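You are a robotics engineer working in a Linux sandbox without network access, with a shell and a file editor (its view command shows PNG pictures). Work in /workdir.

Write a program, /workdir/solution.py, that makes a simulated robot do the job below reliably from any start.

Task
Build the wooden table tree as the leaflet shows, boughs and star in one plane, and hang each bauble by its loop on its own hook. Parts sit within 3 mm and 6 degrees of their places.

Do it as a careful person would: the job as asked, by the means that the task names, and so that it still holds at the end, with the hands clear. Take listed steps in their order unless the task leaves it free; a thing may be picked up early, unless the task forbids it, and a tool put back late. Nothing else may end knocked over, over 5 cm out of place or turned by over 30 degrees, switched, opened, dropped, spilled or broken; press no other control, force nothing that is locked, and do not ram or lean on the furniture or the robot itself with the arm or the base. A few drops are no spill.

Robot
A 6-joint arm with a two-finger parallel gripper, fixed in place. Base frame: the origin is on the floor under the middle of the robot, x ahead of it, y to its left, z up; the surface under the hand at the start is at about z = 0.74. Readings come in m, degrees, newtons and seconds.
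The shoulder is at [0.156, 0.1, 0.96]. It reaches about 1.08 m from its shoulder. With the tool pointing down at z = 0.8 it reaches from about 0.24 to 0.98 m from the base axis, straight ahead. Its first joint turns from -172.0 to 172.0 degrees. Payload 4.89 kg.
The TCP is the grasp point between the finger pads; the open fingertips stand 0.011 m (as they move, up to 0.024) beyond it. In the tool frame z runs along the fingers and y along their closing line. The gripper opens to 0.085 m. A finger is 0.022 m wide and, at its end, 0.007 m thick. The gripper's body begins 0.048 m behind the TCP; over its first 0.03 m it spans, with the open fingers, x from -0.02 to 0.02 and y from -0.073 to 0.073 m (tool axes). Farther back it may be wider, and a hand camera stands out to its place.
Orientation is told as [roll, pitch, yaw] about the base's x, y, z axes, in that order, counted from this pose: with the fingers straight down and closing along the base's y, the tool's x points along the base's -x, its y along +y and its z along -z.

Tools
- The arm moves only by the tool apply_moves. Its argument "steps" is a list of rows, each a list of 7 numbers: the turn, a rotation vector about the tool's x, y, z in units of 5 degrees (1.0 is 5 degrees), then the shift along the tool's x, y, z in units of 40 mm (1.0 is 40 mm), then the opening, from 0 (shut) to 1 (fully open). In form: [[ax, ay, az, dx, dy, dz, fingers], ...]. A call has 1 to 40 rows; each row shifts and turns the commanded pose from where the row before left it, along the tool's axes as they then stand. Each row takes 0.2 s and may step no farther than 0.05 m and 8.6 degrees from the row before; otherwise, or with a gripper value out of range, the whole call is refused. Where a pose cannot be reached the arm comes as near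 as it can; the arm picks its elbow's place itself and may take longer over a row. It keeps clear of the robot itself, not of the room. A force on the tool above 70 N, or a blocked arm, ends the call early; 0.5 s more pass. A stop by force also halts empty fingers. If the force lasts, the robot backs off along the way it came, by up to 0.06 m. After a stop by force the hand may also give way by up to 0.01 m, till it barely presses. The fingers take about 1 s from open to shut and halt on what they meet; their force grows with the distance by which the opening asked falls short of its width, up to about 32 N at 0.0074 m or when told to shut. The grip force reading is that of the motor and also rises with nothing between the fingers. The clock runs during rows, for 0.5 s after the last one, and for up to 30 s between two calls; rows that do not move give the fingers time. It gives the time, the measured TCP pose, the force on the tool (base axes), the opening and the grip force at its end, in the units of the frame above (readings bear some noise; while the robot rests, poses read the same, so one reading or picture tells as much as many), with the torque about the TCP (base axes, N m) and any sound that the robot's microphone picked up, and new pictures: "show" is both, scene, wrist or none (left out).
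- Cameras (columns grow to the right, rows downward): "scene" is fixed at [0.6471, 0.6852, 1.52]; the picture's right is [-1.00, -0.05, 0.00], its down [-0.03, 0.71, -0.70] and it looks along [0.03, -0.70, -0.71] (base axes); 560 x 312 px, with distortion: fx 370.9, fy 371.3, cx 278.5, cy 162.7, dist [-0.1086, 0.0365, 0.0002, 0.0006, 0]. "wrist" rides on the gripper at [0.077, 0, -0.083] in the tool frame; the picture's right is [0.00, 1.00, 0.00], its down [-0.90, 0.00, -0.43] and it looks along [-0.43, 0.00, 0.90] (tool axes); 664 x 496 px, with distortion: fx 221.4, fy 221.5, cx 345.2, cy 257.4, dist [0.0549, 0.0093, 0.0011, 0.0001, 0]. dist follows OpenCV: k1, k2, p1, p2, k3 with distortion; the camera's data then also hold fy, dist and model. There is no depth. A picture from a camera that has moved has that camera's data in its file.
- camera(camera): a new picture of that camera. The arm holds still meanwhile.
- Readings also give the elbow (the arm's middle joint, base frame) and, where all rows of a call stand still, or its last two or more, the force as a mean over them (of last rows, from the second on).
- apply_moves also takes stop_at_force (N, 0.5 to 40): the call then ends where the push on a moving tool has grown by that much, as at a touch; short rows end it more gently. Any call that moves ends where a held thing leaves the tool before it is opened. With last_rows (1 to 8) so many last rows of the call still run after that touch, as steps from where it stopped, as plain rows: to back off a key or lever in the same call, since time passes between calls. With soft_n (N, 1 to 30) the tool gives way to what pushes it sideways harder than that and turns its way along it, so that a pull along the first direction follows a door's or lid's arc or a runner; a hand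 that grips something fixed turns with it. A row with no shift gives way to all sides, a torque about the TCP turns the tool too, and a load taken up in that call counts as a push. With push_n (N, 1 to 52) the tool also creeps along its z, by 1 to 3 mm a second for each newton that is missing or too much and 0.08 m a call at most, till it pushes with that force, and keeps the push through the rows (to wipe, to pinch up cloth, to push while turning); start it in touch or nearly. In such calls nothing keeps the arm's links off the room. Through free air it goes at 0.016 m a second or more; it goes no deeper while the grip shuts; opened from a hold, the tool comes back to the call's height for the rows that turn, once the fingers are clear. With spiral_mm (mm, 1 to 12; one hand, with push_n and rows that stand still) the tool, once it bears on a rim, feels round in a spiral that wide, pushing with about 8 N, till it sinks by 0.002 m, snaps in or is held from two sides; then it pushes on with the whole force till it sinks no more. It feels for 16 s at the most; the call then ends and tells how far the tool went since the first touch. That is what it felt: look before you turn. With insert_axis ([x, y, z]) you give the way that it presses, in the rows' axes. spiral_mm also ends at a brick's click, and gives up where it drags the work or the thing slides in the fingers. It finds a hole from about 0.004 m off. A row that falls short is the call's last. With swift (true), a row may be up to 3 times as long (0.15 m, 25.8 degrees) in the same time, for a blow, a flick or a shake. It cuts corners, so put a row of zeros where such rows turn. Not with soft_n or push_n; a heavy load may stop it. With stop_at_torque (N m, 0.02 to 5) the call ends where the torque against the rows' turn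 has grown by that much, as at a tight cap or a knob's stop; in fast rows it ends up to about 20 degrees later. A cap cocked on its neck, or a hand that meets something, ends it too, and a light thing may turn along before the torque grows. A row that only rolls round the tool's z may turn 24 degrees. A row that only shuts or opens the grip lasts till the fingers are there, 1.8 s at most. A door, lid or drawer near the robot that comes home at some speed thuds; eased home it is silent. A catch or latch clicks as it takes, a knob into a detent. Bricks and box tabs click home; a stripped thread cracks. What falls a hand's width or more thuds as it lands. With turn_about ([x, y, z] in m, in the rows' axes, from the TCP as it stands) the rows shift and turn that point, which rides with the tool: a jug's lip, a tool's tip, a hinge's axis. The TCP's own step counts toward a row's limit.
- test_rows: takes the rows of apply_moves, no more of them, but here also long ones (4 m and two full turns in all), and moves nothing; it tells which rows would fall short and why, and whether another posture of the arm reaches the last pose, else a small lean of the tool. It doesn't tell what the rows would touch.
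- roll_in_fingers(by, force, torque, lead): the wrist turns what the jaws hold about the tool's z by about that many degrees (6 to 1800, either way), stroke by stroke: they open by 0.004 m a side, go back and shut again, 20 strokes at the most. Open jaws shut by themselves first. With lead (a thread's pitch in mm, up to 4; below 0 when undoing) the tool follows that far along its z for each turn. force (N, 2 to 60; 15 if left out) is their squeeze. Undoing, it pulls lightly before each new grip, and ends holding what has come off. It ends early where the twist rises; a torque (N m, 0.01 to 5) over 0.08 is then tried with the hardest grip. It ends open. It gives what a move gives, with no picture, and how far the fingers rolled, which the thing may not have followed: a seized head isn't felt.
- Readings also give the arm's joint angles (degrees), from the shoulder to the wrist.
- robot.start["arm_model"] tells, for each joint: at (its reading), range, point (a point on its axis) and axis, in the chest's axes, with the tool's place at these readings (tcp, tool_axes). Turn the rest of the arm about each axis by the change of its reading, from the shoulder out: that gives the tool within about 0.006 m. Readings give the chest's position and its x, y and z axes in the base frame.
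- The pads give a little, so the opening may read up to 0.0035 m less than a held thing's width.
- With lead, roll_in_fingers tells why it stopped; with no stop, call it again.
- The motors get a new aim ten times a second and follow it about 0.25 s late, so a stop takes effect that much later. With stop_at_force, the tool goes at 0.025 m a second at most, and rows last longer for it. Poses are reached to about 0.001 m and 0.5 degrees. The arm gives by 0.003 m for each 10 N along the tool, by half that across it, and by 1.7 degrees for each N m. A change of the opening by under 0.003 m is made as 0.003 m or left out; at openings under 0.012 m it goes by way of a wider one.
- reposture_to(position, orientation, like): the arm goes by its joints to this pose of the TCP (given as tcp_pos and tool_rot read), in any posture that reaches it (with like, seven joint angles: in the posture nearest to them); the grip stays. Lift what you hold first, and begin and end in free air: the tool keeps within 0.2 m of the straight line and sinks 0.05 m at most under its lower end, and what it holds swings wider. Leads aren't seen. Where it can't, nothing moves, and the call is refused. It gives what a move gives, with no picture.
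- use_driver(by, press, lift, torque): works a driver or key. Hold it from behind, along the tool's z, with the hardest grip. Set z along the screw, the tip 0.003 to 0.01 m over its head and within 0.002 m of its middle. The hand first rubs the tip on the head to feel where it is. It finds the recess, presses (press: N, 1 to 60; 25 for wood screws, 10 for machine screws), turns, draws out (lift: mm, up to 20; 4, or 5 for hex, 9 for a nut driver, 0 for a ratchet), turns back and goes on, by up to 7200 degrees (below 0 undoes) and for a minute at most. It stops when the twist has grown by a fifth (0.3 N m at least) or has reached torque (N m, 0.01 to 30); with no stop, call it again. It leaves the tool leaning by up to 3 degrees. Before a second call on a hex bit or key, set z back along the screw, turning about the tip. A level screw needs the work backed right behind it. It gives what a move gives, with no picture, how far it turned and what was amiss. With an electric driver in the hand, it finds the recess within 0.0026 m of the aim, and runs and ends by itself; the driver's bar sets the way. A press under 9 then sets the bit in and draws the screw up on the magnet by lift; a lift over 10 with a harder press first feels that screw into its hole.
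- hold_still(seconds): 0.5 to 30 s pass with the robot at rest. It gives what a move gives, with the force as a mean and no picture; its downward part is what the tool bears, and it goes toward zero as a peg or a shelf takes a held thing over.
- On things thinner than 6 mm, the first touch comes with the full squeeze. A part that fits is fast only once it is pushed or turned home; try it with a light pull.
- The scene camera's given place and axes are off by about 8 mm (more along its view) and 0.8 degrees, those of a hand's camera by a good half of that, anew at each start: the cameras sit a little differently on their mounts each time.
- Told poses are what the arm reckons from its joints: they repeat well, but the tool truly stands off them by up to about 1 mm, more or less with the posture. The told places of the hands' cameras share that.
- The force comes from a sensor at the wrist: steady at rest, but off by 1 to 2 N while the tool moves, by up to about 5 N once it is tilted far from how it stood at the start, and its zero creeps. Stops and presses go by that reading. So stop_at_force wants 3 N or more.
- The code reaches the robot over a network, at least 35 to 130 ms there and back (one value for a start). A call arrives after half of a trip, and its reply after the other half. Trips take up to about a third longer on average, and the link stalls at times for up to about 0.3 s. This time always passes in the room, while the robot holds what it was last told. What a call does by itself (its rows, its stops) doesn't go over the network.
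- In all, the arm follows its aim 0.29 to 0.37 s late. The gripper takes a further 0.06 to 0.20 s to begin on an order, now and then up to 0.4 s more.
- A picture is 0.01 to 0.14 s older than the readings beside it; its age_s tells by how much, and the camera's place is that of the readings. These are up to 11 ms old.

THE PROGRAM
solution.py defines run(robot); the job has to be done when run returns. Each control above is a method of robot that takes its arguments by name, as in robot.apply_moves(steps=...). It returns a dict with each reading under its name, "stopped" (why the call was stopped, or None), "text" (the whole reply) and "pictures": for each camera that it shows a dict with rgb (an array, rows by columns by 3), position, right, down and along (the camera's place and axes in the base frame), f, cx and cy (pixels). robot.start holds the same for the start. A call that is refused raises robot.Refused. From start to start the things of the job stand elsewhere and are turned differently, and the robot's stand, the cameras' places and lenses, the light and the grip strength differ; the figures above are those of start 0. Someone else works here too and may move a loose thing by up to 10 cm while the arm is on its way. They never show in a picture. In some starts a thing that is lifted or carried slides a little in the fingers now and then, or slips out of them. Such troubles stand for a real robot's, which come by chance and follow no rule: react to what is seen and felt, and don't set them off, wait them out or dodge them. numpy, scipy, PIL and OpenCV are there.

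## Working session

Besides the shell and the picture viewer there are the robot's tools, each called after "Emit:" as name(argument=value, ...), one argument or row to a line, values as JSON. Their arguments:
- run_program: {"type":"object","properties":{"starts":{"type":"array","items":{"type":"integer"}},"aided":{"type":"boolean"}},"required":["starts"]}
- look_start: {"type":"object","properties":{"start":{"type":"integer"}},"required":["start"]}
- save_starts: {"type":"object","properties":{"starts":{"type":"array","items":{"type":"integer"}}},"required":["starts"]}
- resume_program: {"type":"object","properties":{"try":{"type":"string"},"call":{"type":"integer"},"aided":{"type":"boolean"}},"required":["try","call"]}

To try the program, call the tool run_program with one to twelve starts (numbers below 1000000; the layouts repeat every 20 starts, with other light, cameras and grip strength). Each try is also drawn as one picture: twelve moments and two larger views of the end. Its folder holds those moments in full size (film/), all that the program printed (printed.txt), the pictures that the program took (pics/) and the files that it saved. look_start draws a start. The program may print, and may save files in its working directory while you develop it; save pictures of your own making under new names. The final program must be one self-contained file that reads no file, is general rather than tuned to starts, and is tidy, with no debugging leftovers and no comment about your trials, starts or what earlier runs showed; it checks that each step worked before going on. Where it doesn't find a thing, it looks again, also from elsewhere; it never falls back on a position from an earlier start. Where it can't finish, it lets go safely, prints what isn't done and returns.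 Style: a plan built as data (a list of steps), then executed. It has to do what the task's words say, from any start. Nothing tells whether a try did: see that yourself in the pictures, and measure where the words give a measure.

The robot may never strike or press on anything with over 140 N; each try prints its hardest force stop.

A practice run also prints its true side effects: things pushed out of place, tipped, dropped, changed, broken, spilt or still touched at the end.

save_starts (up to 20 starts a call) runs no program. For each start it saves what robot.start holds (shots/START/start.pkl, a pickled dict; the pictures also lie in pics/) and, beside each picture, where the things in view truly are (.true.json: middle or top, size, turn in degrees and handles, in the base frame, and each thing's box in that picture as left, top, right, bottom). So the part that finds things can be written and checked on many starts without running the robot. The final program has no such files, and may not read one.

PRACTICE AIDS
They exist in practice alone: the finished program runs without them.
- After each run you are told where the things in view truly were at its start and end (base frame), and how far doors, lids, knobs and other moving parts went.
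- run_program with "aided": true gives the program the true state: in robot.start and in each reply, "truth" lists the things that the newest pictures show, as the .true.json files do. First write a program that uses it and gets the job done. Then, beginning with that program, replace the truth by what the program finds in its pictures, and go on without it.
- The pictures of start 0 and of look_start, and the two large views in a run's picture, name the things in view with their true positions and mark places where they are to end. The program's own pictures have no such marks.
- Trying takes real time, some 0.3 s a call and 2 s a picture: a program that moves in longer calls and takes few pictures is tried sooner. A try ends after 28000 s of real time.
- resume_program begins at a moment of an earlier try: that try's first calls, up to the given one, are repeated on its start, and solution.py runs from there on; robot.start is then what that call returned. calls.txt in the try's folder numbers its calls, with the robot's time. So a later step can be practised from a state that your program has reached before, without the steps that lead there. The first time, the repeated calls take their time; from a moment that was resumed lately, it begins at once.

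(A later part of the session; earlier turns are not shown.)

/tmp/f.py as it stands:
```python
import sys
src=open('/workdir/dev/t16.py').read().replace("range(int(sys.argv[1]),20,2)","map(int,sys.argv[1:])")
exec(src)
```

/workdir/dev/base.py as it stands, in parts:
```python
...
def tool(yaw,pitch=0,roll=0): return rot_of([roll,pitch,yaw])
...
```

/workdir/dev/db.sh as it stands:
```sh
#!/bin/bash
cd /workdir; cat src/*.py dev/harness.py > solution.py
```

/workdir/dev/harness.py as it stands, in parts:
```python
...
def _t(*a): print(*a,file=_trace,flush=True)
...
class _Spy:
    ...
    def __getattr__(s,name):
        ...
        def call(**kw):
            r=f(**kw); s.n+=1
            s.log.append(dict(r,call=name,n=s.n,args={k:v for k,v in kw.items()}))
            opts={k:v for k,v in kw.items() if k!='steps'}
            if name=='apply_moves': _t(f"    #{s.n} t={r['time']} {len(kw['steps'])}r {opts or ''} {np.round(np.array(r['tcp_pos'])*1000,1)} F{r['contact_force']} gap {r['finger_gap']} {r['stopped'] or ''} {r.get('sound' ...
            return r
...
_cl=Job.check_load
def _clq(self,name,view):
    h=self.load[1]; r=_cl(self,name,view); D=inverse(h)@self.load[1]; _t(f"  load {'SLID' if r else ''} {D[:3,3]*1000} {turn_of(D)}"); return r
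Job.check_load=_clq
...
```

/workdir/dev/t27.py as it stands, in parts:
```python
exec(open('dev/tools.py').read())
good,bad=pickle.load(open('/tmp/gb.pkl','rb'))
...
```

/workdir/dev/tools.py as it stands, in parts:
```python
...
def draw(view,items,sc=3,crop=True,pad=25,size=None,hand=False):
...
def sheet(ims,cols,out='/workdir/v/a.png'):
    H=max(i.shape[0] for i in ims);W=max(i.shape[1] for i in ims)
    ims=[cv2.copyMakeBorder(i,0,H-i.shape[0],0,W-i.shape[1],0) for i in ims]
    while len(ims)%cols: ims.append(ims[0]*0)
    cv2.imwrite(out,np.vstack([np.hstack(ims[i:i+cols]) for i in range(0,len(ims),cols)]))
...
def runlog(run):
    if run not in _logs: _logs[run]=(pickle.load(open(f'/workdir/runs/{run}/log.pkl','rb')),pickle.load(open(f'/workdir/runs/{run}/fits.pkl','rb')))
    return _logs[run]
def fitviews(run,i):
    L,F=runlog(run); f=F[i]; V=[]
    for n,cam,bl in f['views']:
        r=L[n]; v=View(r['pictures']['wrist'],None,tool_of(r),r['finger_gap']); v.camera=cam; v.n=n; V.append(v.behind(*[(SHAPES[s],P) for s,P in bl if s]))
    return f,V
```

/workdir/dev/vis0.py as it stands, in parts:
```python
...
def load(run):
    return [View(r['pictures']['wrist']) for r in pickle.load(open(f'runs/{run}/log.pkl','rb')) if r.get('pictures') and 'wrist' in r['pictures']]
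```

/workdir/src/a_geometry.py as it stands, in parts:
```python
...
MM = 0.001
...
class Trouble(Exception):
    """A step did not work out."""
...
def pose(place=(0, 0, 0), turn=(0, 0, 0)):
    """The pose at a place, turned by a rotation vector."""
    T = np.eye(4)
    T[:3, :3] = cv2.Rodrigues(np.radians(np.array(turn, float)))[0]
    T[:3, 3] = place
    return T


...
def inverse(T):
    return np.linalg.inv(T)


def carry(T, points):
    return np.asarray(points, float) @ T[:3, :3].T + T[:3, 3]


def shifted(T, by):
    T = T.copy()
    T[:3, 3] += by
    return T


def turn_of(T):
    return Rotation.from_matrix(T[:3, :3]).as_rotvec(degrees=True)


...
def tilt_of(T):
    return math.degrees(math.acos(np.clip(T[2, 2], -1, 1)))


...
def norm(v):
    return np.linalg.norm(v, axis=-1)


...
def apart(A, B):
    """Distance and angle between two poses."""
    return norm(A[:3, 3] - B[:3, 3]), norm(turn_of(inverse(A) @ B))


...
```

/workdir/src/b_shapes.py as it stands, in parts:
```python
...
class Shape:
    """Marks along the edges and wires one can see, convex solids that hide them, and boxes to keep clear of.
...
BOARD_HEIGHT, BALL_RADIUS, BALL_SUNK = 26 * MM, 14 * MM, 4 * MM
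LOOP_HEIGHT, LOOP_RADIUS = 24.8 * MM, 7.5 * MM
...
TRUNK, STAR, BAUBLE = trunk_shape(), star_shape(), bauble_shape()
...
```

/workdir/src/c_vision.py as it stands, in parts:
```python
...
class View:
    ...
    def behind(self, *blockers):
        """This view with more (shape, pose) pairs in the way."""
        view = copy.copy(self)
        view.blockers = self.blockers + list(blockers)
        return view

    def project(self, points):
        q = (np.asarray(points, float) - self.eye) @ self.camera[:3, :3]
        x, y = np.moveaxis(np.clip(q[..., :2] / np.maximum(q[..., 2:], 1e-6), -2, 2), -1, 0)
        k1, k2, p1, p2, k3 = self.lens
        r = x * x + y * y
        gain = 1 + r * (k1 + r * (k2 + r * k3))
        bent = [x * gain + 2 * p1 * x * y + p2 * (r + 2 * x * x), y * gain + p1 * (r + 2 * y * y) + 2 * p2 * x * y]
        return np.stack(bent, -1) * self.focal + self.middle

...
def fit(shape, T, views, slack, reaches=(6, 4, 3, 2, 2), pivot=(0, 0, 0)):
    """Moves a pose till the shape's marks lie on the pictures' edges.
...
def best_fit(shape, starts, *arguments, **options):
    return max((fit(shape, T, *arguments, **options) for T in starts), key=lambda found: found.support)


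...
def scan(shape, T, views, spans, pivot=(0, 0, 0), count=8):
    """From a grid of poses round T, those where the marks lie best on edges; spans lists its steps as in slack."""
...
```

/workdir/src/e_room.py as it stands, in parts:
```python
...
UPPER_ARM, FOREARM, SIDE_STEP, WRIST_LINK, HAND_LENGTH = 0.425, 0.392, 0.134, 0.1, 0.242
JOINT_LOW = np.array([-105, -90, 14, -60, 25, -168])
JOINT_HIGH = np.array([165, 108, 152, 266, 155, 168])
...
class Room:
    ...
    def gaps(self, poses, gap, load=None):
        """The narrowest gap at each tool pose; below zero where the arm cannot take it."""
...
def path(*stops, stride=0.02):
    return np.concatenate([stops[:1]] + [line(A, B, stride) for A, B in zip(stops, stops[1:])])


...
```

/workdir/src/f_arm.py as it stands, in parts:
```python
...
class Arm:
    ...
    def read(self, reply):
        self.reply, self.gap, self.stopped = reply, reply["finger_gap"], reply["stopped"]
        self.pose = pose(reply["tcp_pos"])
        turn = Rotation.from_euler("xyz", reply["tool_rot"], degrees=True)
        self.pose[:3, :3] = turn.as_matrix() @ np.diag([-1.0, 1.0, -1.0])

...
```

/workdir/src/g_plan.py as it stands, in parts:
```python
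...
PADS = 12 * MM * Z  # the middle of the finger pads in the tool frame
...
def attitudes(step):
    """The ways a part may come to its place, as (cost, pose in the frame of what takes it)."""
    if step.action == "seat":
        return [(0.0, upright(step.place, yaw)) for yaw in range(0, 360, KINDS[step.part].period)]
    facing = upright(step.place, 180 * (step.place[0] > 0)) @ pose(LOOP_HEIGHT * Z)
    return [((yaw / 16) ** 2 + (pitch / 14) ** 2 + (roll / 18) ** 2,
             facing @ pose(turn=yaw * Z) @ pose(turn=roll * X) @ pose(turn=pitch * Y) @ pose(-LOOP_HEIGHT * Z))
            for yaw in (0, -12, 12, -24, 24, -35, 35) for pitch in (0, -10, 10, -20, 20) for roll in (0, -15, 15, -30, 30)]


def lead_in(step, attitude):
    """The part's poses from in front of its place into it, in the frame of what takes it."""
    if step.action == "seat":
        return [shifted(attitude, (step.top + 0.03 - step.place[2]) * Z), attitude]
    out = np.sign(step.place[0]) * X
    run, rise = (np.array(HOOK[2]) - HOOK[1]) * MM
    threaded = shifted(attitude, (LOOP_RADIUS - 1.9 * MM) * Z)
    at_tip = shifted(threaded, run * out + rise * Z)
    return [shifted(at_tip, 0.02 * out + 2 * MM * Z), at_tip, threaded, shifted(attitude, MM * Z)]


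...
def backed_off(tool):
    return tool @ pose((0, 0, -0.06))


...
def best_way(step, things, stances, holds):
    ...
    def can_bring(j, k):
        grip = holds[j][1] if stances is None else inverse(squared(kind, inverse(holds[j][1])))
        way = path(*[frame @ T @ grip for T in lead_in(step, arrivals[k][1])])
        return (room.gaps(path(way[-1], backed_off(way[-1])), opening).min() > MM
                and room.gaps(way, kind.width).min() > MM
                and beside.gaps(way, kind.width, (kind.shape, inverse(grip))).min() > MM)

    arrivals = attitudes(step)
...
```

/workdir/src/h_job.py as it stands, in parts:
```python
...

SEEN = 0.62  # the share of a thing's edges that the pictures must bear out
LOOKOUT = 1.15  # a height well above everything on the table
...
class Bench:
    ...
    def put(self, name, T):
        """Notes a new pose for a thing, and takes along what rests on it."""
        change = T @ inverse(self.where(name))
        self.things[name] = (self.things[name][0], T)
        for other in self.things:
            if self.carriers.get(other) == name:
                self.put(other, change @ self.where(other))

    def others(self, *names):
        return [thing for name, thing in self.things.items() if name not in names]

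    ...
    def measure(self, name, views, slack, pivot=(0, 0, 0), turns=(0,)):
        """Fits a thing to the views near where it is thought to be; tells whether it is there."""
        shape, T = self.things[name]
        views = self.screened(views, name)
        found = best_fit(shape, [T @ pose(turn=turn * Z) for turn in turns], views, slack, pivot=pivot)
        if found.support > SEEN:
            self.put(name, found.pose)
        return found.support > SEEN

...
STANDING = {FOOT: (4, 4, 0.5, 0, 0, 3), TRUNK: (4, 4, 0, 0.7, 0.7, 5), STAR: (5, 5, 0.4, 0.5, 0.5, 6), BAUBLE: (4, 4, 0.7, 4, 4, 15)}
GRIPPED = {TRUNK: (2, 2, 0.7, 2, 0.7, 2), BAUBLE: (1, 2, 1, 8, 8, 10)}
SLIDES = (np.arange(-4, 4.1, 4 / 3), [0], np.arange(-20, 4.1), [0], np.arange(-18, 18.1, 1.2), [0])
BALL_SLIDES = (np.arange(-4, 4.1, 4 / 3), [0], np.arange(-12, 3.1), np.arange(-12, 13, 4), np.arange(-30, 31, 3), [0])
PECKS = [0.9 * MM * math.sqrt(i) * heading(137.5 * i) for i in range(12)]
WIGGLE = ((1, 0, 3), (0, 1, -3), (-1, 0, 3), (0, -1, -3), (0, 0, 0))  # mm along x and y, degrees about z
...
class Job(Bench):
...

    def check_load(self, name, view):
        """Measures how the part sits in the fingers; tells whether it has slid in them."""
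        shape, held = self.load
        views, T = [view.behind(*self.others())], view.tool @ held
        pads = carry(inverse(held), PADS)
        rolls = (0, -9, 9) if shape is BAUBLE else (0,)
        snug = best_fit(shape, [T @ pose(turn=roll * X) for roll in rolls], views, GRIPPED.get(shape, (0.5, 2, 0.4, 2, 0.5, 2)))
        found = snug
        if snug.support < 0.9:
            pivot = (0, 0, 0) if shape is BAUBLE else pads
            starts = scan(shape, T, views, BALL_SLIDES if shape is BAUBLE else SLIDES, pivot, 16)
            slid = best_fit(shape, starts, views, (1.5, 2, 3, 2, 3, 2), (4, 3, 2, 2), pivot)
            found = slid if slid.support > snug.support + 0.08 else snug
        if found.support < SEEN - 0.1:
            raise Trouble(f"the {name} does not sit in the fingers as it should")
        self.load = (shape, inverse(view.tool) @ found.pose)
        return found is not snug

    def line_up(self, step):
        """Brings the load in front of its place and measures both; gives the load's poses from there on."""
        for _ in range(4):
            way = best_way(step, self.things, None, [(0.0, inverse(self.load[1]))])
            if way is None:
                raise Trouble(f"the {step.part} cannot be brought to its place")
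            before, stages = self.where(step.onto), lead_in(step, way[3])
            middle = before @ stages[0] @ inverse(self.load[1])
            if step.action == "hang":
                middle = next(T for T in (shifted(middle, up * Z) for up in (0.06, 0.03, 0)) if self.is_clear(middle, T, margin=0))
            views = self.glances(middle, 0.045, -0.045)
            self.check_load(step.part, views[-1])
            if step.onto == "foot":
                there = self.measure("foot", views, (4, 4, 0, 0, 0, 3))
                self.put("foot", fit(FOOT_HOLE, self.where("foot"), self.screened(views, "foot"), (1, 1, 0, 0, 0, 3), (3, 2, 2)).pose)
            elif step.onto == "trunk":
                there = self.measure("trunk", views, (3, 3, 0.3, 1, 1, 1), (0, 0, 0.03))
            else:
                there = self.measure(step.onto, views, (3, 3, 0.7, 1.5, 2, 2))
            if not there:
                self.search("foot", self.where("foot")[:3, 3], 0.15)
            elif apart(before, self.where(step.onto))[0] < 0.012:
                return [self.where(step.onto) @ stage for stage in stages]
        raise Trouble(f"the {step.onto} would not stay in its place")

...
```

View /workdir/v/a.png

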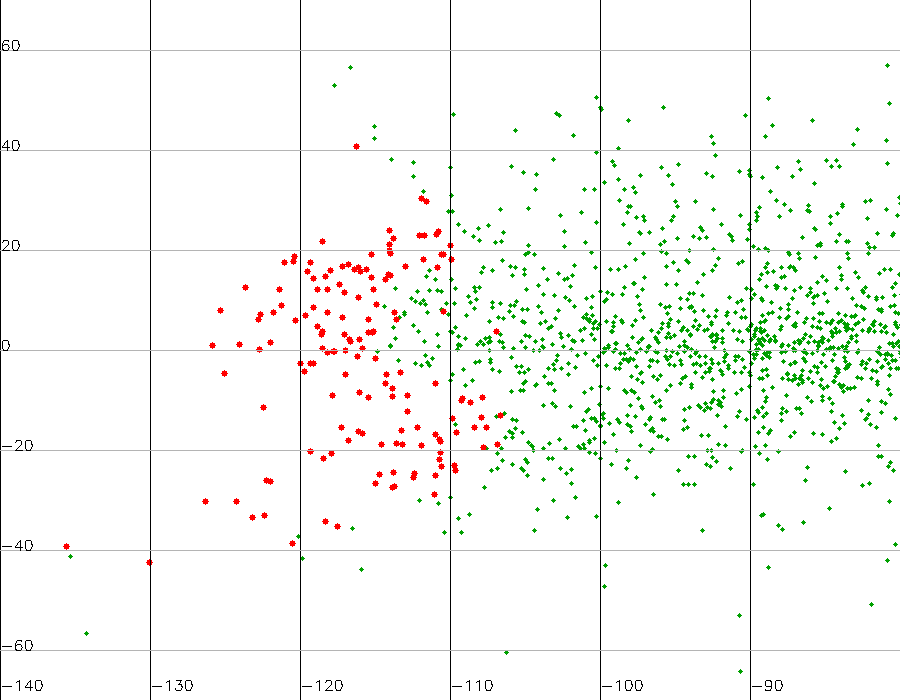

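```bash
cd /workdir
sed -i 's/JOINT_LOW = np.array(\[-105,/JOINT_LOW = np.array([-106,/' src/e_room.py
cat > dev/t28.py <<'EOF'
exec(open('dev/tools.py').read())
import time
BALL=Shape(BALL_RADIUS)
rng=np.random.default_rng(0)
def held_bauble(T,views):
    starts=scan(BALL,T,views,(np.arange(-6,6.1,1.5),[0],np.arange(-9,6.1,1.0),[0],[0],[0]),count=3)
    b=best_fit(BALL,starts,views,(2,2,3,0,0,0),(4,3,2,2))
    fs=[fit(BAUBLE,b.pose@pose(turn=(roll,pitch,0)),views,(1,.5,.5,8,12,8)) for roll in (0,-9,9) for pitch in (0,-15,15)]
    f=max(fs,key=lambda f:f.support-0.002*apart(f.pose,T)[1])
    return b,f,fs
ims=[]
for run in sys.argv[1:]:
    L,F=runlog(run); seen=set()
    for i,f in enumerate(F):
        if f['shape']=='BAUBLE' and len(f['views'])==1 and tuple(f['slack'][:2])==(1,2):
            n=f['views'][0][0]
            if n in seen: continue
            seen.add(n); f,V=fitviews(run,i); r=L[n]; tool=V[0].tool
            tr=[t for t in r.get('truth',[]) if 'bauble' in t['name'] and norm(np.array(t['centre'])-tool[:3,3])<0.03]
            if not tr: continue
            t=tr[0]; out=f"{run[4:]} {n} {t['name'][7:10]} tilt {t.get('tilt')}"
            for k in range(3):
                T=f['T'] if k==0 else f['T']@pose((rng.uniform(-3,3)*MM,0,rng.uniform(-3,5)*MM),(0,rng.uniform(-15,15),0))
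                b,g,fs=held_bauble(T,V); e=(carry(g.pose,.0094*Z)-t['centre'])@f['T'][:3,:3]*1000
                D=inverse(f['T'])@g.pose
                out+=f" | {b.support:.2f} {g.support:.2f} e{np.round(e,1)} t{tilt_of(g.pose):.0f} p{turn_of(D)[1]:.0f}"
                if k==0: ims.append(draw(V[0],[(BAUBLE,g.pose)],sc=4,size=260,pad=10)[::-1,::-1])
            print(out.replace('0.','.').replace('  ',' '))
sheet(ims[:24],6)
EOF
python dev/t28.py 015_start4 015_start2
```

```text
start4 107 red tilt 9 | .86 .77 e[ 4.5 .6 -.3] t10 p6 | .89 .78 e[ 4.  .7 -.1] t10 p6 | .86 .81 e[ 7.  .5 -.9] t24 p24
start4 109 red tilt 3 | .57 .60 e[ 5.2 2. -1.8] t11 p-10 | .77 .70 e[ 3.3 1.4 -.5] t4 p4 | .77 .67 e[ 1.6 1.2 -.5] t7 p-7
start4 119 red tilt 10 | .80 .74 e[ 1. -1.1 -.4] t11 p3 | .80 .74 e[ 1. -1.1 -.5] t11 p2 | .80 .75 e[ 1.7 -1.1 -.7] t11 p4
start4 121 red tilt 2 | .63 .63 e[ 4.5 -1.8 -1.4] t6 p6 | .58 .59 e[ 5.1 -1.9 -2.2] t10 p-9 | .60 .65 e[ 3.2 -1.5 -.7] t7 p7
start4 131 sil tilt 7 | .76 .57 e[12.2 -. -5.8] t17 p14 | .68 .62 e[14.6 -.1 -6.7] t32 p31 | .77 .58 e[12.5 -.1 -6.5] t10 p6
start4 133 sil tilt 18 | .83 .73 e[3.7 .8 .7] t12 p-12 | .80 .71 e[4.7 .7 .7] t10 p-10 | .74 .68 e[5.5 .7 .6] t6 p-6
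start2 105 red tilt 11 | .83 .80 e[ .  1. -1.6] t15 p-8 | .86 .86 e[ .6 .9 -1. ] t11 p2 | .83 .83 e[ 1.8 .9 -1.3] t12 p5
start2 107 red tilt 3 | .69 .62 e[ 4.2 .1 -2.1] t2 p-1 | .67 .59 e[ 6.7 .5 -2.4] t13 p13 | .77 .77 e[ 3.9 .2 -1. ] t9 p10
start2 117 red tilt 2 | .83 .89 e[ .5 .4 -.8] t3 p1 | .83 .89 e[ .6 .4 -.8] t3 p2 | .83 .89 e[ .7 .4 -.9] t3 p2
start2 119 red tilt 2 | .86 .77 e[ 1.4 -. -1.5] t3 p3 | .82 .79 e[ 2.2 .2 -1.6] t7 p8 | .89 .76 e[ 1.4 . -1.4] t3 p4
start2 129 sil tilt 6 | .83 .89 e[-1.5 .3 -.1] t6 p-0 | .80 .90 e[ .5 .4 -.6] t7 p3 | .77 .90 e[ .7 .4 -.6] t8 p4
start2 131 sil tilt 3 | .89 .80 e[ 1.9 1. -.8] t1 p2 | .86 .76 e[ 3.1 1.1 -.9] t6 p7 | .86 .78 e[ 2.5 1. -.7] t8 p9
start2 141 sil tilt 8 | .77 .94 e[-.  .1 -1.1] t8 p3 | .80 .94 e[-.1 .1 -1.1] t8 p2 | .77 .94 e[ .6 .2 -1.2] t10 p6
start2 143 sil tilt 2 | .89 .76 e[ .7 .4 -.7] t2 p1 | .88 .76 e[ 1.5 .5 -.7] t7 p6 | .88 .76 e[ 1.6 .5 -.8] t7 p7
start2 153 blu tilt 2 | .89 .92 e[ 1.  .8 -1.3] t4 p4 | .89 .94 e[ 1.1 .9 -1.2] t6 p5 | .91 .92 e[ 1.  .8 -1.2] t6 p5
start2 155 blu tilt 3 | .80 .78 e[ 3.7 .5 -1.6] t1 p1 | .80 .77 e[ 1.5 .5 -1. ] t5 p-3 | .86 .75 e[ 1.2 .6 -.7] t2 p-0
start2 165 blu tilt 2 | .89 .94 e[ 1.2 -.2 -.5] t5 p4 | .89 .97 e[ .9 -.2 -.4] t6 p4 | .89 .95 e[ 1. -.3 -.5] t5 p4
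start2 167 blu tilt 1 | .79 .79 e[ 2. -.3 -1.2] t3 p2 | .94 .83 e[ 1.9 -.3 -1. ] t8 p7 | .59 .76 e[ 7.1 .1 -2.7] t31 p30
```

View /workdir/v/a.png

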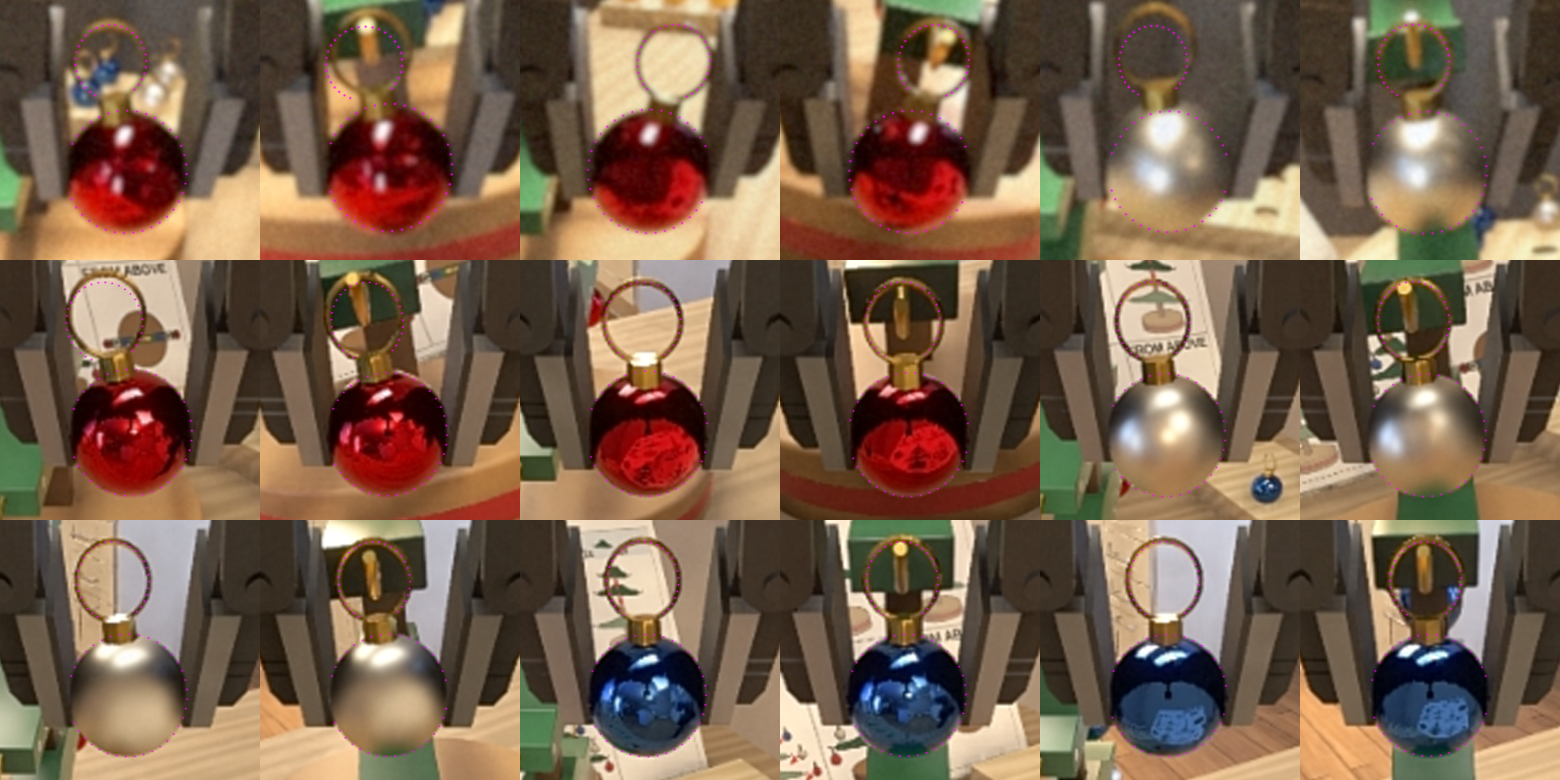

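```bash
cd /workdir && cat > dev/t28.py <<'EOF'
exec(open('dev/tools.py').read())
import time
rng=np.random.default_rng(0)
def held_bauble(T,views):
    return best_fit(BAUBLE,[T@pose(up*MM*Z,roll*X) for up in (0,2.5,-2.5,-5,-7.5) for roll in (0,-8,8)],views,(.3,1.5,2,6,1,8),(4,3,2,2))
ims=[]
for run in sys.argv[1:]:
    L,F=runlog(run); seen=set()
    for i,f in enumerate(F):
        if f['shape']=='BAUBLE' and len(f['views'])==1 and tuple(f['slack'][:2])==(1,2):
            n=f['views'][0][0]
            if n in seen: continue
            seen.add(n); f,V=fitviews(run,i); r=L[n]; tool=V[0].tool
            tr=[t for t in r.get('truth',[]) if 'bauble' in t['name'] and norm(np.array(t['centre'])-tool[:3,3])<0.03]
            if not tr: continue
            t=tr[0]; out=f"{run[4:]} {n} {t['name'][7:10]} tilt {t.get('tilt')}"
            for k in range(3):
                T=f['T'] if k==0 else f['T']@pose((rng.uniform(-1,1)*MM,0,rng.uniform(-1,5)*MM),(0,rng.uniform(-6,6),0))
                t0=time.time(); g=held_bauble(T,V); e=(carry(g.pose,.0094*Z)-t['centre'])@f['T'][:3,:3]*1000
                D=inverse(f['T'])@g.pose
                out+=f" | {g.support:.2f} e{np.round(e,1)} t{tilt_of(g.pose):.0f} p{turn_of(D)[1]:.0f}"
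                if k==0: ims.append(draw(V[0],[(BAUBLE,g.pose)],sc=4,size=260,pad=10)[::-1,::-1])
            print(out.replace('0.','.').replace('  ',' '),round(time.time()-t0,1))
sheet(ims[:6],6)
EOF
python dev/t28.py 015_start4 015_start2
```

```text
start4 107 red tilt 9 | .72 e[2.4 1.7 .2] t15 p0 | .70 e[ 1.8 -.8 . ] t6 p-5 | .78 e[2.1 .8 .8] t10 p5 0.3
start4 109 red tilt 3 | .71 e[ 3.  1.4 -.5] t0 p0 | .72 e[ 3.2 1.4 -.6] t1 p1 | .64 e[ 3.4 2.2 -1.2] t8 p-6 0.3
start4 119 red tilt 10 | .74 e[ .9 -1. -.6] t10 p0 | .77 e[ 2.1 -1. -1. ] t11 p3 | .74 e[ .3 -1. -.2] t10 p1 0.3
start4 121 red tilt 2 | .60 e[ 1.4 -1.3 -.2] t0 p0 | .56 e[ .1 -1.6 1. ] t6 p-6 | .64 e[ .9 -1.3 . ] t2 p2 0.3
start4 131 sil tilt 7 | .58 e[ 2.9 .1 -.5] t6 p-0 | .73 e[ 4.2 .2 -.5] t9 p6 | .57 e[ 4.1 -.1 -1.1] t6 p2 0.3
start4 133 sil tilt 18 | .75 e[5.4 .7 1. ] t0 p-0 | .70 e[5.1 .7 .8] t4 p-4 | .72 e[5.5 .7 .9] t2 p-2 0.3
start2 105 red tilt 11 | .88 e[ .4 .9 -1. ] t11 p0 | .87 e[ .9 .9 -1. ] t12 p5 | .83 e[-.2 .9 -.9] t11 p-2 0.3
start2 107 red tilt 3 | .79 e[ 1.3 . -.6] t0 p0 | .78 e[ 1.3 . -.6] t2 p-1 | .83 e[ 2.3 .1 -.8] t1 p1 0.3
start2 117 red tilt 2 | .84 e[ .9 .3 -1.1] t2 p0 | .80 e[ .4 .4 -.6] t4 p3 | .74 e[-.  .1 -1.2] t5 p-5 0.3
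start2 119 red tilt 2 | .81 e[ .2 -.1 -1. ] t0 p0 | .81 e[-.2 -.1 -.8] t1 p-1 | .67 e[-.1 -. -1.4] t6 p-5 0.3
start2 129 sil tilt 6 | .88 e[-.3 .3 -.4] t7 p0 | .70 e[-1.4 -.3 -.5] t6 p-5 | .90 e[ .2 .4 -.5] t7 p2 0.3
start2 131 sil tilt 3 | .78 e[ .6 .9 -.4] t1 p0 | .81 e[-.1 .9 -.2] t3 p-2 | .76 e[ .5 1. -.2] t4 p5 0.3
start2 141 sil tilt 8 | .90 e[ .  .1 -1.2] t8 p0 | .91 e[-.1 .1 -1.1] t8 p0 | .94 e[ .6 .2 -1.2] t10 p6 0.3
start2 143 sil tilt 2 | .76 e[ .2 .4 -.6] t1 p0 | .76 e[ 1.4 .4 -.9] t4 p3 | .75 e[ .6 .4 -.5] t4 p3 0.3
start2 153 blu tilt 2 | .94 e[-.1 .9 -1. ] t2 p0 | .94 e[-.  .9 -.9] t3 p3 | .94 e[ 1.1 .8 -1.4] t4 p3 0.3
start2 155 blu tilt 3 | .75 e[ 1.4 .6 -.8] t1 p0 | .70 e[ 1.7 .6 -1.3] t7 p-6 | .78 e[ 2.5 .5 -.8] t4 p5 0.3
start2 165 blu tilt 2 | .97 e[-.7 -.2 .1] t2 p0 | .84 e[-1. -.3 .2] t6 p5 | .82 e[-.5 -.3 -.2] t3 p-3 0.3
start2 167 blu tilt 1 | .78 e[-.1 -.4 -.6] t1 p-0 | .86 e[ .2 -.3 -.9] t2 p-3 | .78 e[ .6 -.4 -.6] t6 p5 0.3
```

View /workdir/v/a.png

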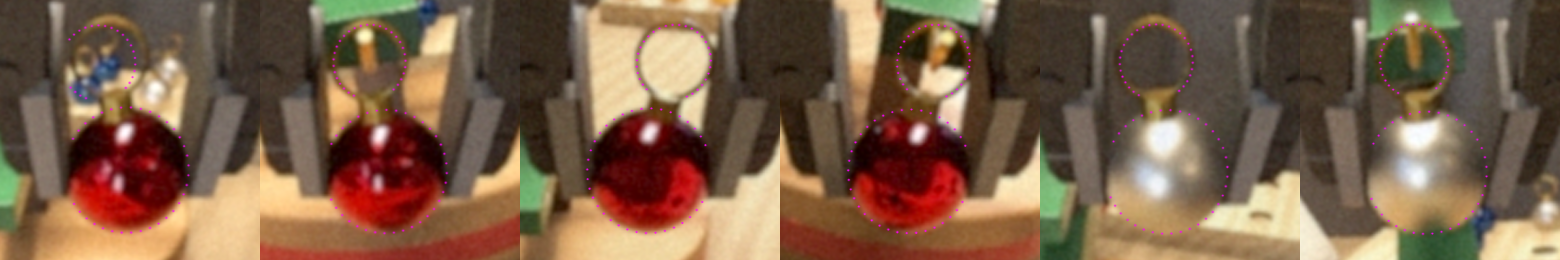

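```bash
cd /workdir && python - <<'EOF'
p='src/h_job.py'; s=open(p).read()
a=s.index("    def check_load(self, name, view):"); b=s.index("    def line_up(self, step):")
s=s[:a]+'''    def check_load(self, name, *views):
        """Measures how the part sits in the fingers, where it may have slid."""
        shape, held = self.load
        views = [view.behind(*self.others()).from_tool() for view in views]
        if shape is BAUBLE:
            starts = [held @ pose(up * MM * Z, roll * X) for up in (0, 2.5, -2.5, -5, -7.5) for roll in (0, -8, 8)]
            found = best_fit(shape, starts, views, (0.3, 1.5, 2, 6, 1, 8), (4, 3, 2, 2))
        else:
            pads = carry(inverse(held), PADS)
            found = fit(shape, held, views, (2, 2, 0.7, 2, 0.7, 2) if shape is TRUNK else (0.5, 2, 0.4, 2, 0.5, 2))
            if found.support < 0.9:
                slid = best_fit(shape, scan(shape, held, views, SLIDES, pads, 16), views, (1.5, 2, 3, 2, 3, 2), (4, 3, 2, 2), pads)
                found = slid if slid.support > found.support + 0.08 else found
        if found.support < SEEN - 0.1:
            raise Trouble(f"the {name} does not sit in the fingers as it should")
        self.load = (shape, found.pose)

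'''+s[b:]
s=s.replace("self.check_load(step.part, views[-1])","self.check_load(step.part, *views)")
s=s.replace('''GRIPPED = {TRUNK: (2, 2, 0.7, 2, 0.7, 2), BAUBLE: (1, 2, 1, 8, 8, 10)}
''','').replace('''BALL_SLIDES = (np.arange(-4, 4.1, 4 / 3), [0], np.arange(-12, 3.1), np.arange(-12, 13, 4), np.arange(-30, 31, 3), [0])
''','')
s=s.replace('''        if found.support > SEEN:
            self.put(name, found.pose)
        return found.support > SEEN''','''        seen = found.support > SEEN - 0.08 * (shape is BAUBLE)
        if seen:
            self.put(name, found.pose)
        return seen''')
open(p,'w').write(s)
p='src/c_vision.py'; s=open(p).read()
s=s.replace('''    def project(self, points):''','''    def from_tool(self):
        """This view in the tool frame."""
        view, back = copy.copy(self), inverse(self.tool)
        view.camera, view.blockers = back @ self.camera, [(shape, back @ T) for shape, T in self.blockers]
        return view

    def project(self, points):''')
open(p,'w').write(s)
p='src/f_arm.py'; s=open(p).read()
s=s.replace('''reply["finger_gap"], reply["stopped"]''','''reply["finger_gap"], reply["stopped"] or reply.get("short")''')
open(p,'w').write(s)
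p='src/g_plan.py'; s=open(p).read()
s=s.replace('''            for yaw in (0, -12, 12, -24, 24, -35, 35) for pitch in (0, -10, 10, -20, 20) for roll in (0, -15, 15, -30, 30)]''',
'''            for yaw in range(-36, 37, 12) for pitch in range(-20, 21, 10) for roll in range(-32, 33, 8)]''')
s=s.replace('''    threaded = shifted(attitude, (LOOP_RADIUS - 1.9 * MM) * Z)
    at_tip = shifted(threaded, run * out + rise * Z)
    return [shifted(at_tip, 0.02 * out + 2 * MM * Z), at_tip, threaded, shifted(attitude, MM * Z)]''','''    at_tip = shifted(attitude, run * out + (rise + LOOP_RADIUS - 1.9 * MM) * Z)
    threaded = shifted(attitude, -2 * MM * out + (LOOP_RADIUS - 1.4 * MM) * Z)
    return [shifted(at_tip, 0.02 * out + 2 * MM * Z), at_tip, threaded, shifted(attitude, -2 * MM * out + 1.5 * MM * Z)]''')
s=s.replace('''        return (room.gaps(path(way[-1], backed_off(way[-1])), opening).min() > MM
                and room.gaps(way, kind.width).min() > MM
                and beside.gaps(way, kind.width, (kind.shape, inverse(grip))).min() > MM)
''','''        return (room.gaps(path(way[-1], backed_off(way[-1])), opening).min() > MM
                and room.gaps(way, kind.width).min() > MM
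                and beside.gaps(way, kind.width, (kind.shape, inverse(grip))).min() > MM)
''')
open(p,'w').write(s)
p='dev/harness.py'; s=open(p).read()
s=s.replace('''def _clq(self,name,view):
    h=self.load[1]; r=_cl(self,name,view); D=inverse(h)@self.load[1]; _t(f"  load {'SLID' if r else ''} {D[:3,3]*1000} {turn_of(D)}"); return r''','''def _clq(self,name,*views):
    h=self.load[1]; r=_cl(self,name,*views); D=inverse(h)@self.load[1]; _t(f"  load {'SLID' if abs(D[2,3])>.002 else ''} {D[:3,3]*1000} {turn_of(D)}"); return r''')
s=s.replace("{r['stopped'] or ''} {r.get('sound','')}","{r['stopped'] or ''} {r.get('short') or ''} {r.get('sound') or ''}")
open(p,'w').write(s)
exec(open('dev/tools.py').read())
L,F=runlog('015_start5'); print({k:v for k,v in L[101].items() if k not in('text','truth','pictures','args')})
L,F=runlog('015_start4'); print([ (r['n'],[l for l in r['text'].split('\n') if 'sound' in l or 'hear' in l]) for r in L if 'sound' in r['text'] or 'hear' in r['text']])
EOF
python /tmp/f.py 3 13 | cut -c1-140; dev/db.sh
```

```text
{'stopped': None, 'time': 310.6, 'tcp_pos': [0.1356, -0.4865, 0.8373], 'tool_rot': [0.4, -29.9, 7.3], 'contact_force': [1.0, 1.2, 1.4], 'wrist_torque': [-0.11, 0.16, -0.05], 'finger_gap': 0.0424, 'finger_force': 0.0, 'joint angles': [-110.4, 17.7, 0.0, 120.3, 122.6, 64.0, -121.3], 'elbow': [0.0221, -0.123, 1.3651], 'out of reach, approached as far as the arm can': "row 5 (row 5: the arm would meet the robot's body; short by 0.005 m and 0.0 degrees)", "joints allow a turn about the tool's z of": [290.0, -50.0], 'chest position': [-0.0002, 0.0001, 0.9599], 'chest axes': [[1.0, 0.0, 0.0], [0.0, 1.0, 0.0], [0.0, 0.0, 1.0]], 'call': 'apply_moves', 'n': 101}
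[]
 3  0   61  0.0(48)2 2.2(31)1 0.1(30)1 0.1(30)2 0.0(25)2 0.1(30)2 7.9(35)2 0.1(30)2 0.2(25)2 0.1(30)2 0.1(30)2 8.4
 3 90  -29  0.0(48)2 2.2(31)1 0.1(30)1 0.1(30)2 0.0(25)1 0.1(30)2 3.1(25)2 0.1(30)2 0.4(25)2 0.1(30)1 0.2(25)2 2.3
13  0   21  0.0(48)1 0.2(30)2 0.1(30)2 0.1(30)1 1.2(0)2 0.4(25)1 0.1(30)1 0.1(30)1 0.1(30)1 3.2(10)1 0.1(30)1 0.5
13 90  -69  0.0(48)1 0.2(30)2 0.1(30)2 0.1(30)1 0.0(25)1 --       0.7(20)1 1.0(25)1 0.1(30)1 1.5(25)1 0.1(30)1 4.8
```

```bash
cd /workdir && python - <<'EOF'
p='src/f_arm.py'; s=open(p).read()
s=s.replace('''        self.reply, self.gap, self.stopped = reply, reply["finger_gap"], reply["stopped"] or reply.get("short")
''','''        self.reply, self.gap = reply, reply["finger_gap"]
        self.stopped = reply["stopped"] or next((key for key in reply if key.startswith("out of reach")), None)
''')
open(p,'w').write(s)
p='dev/harness.py'; s=open(p).read()
s=s.replace("{r.get('short') or ''}","{[v for k,v in r.items() if k.startswith('out of reach')] or ''}")
open(p,'w').write(s)
EOF
dev/db.sh
```

```text
(no output)
```

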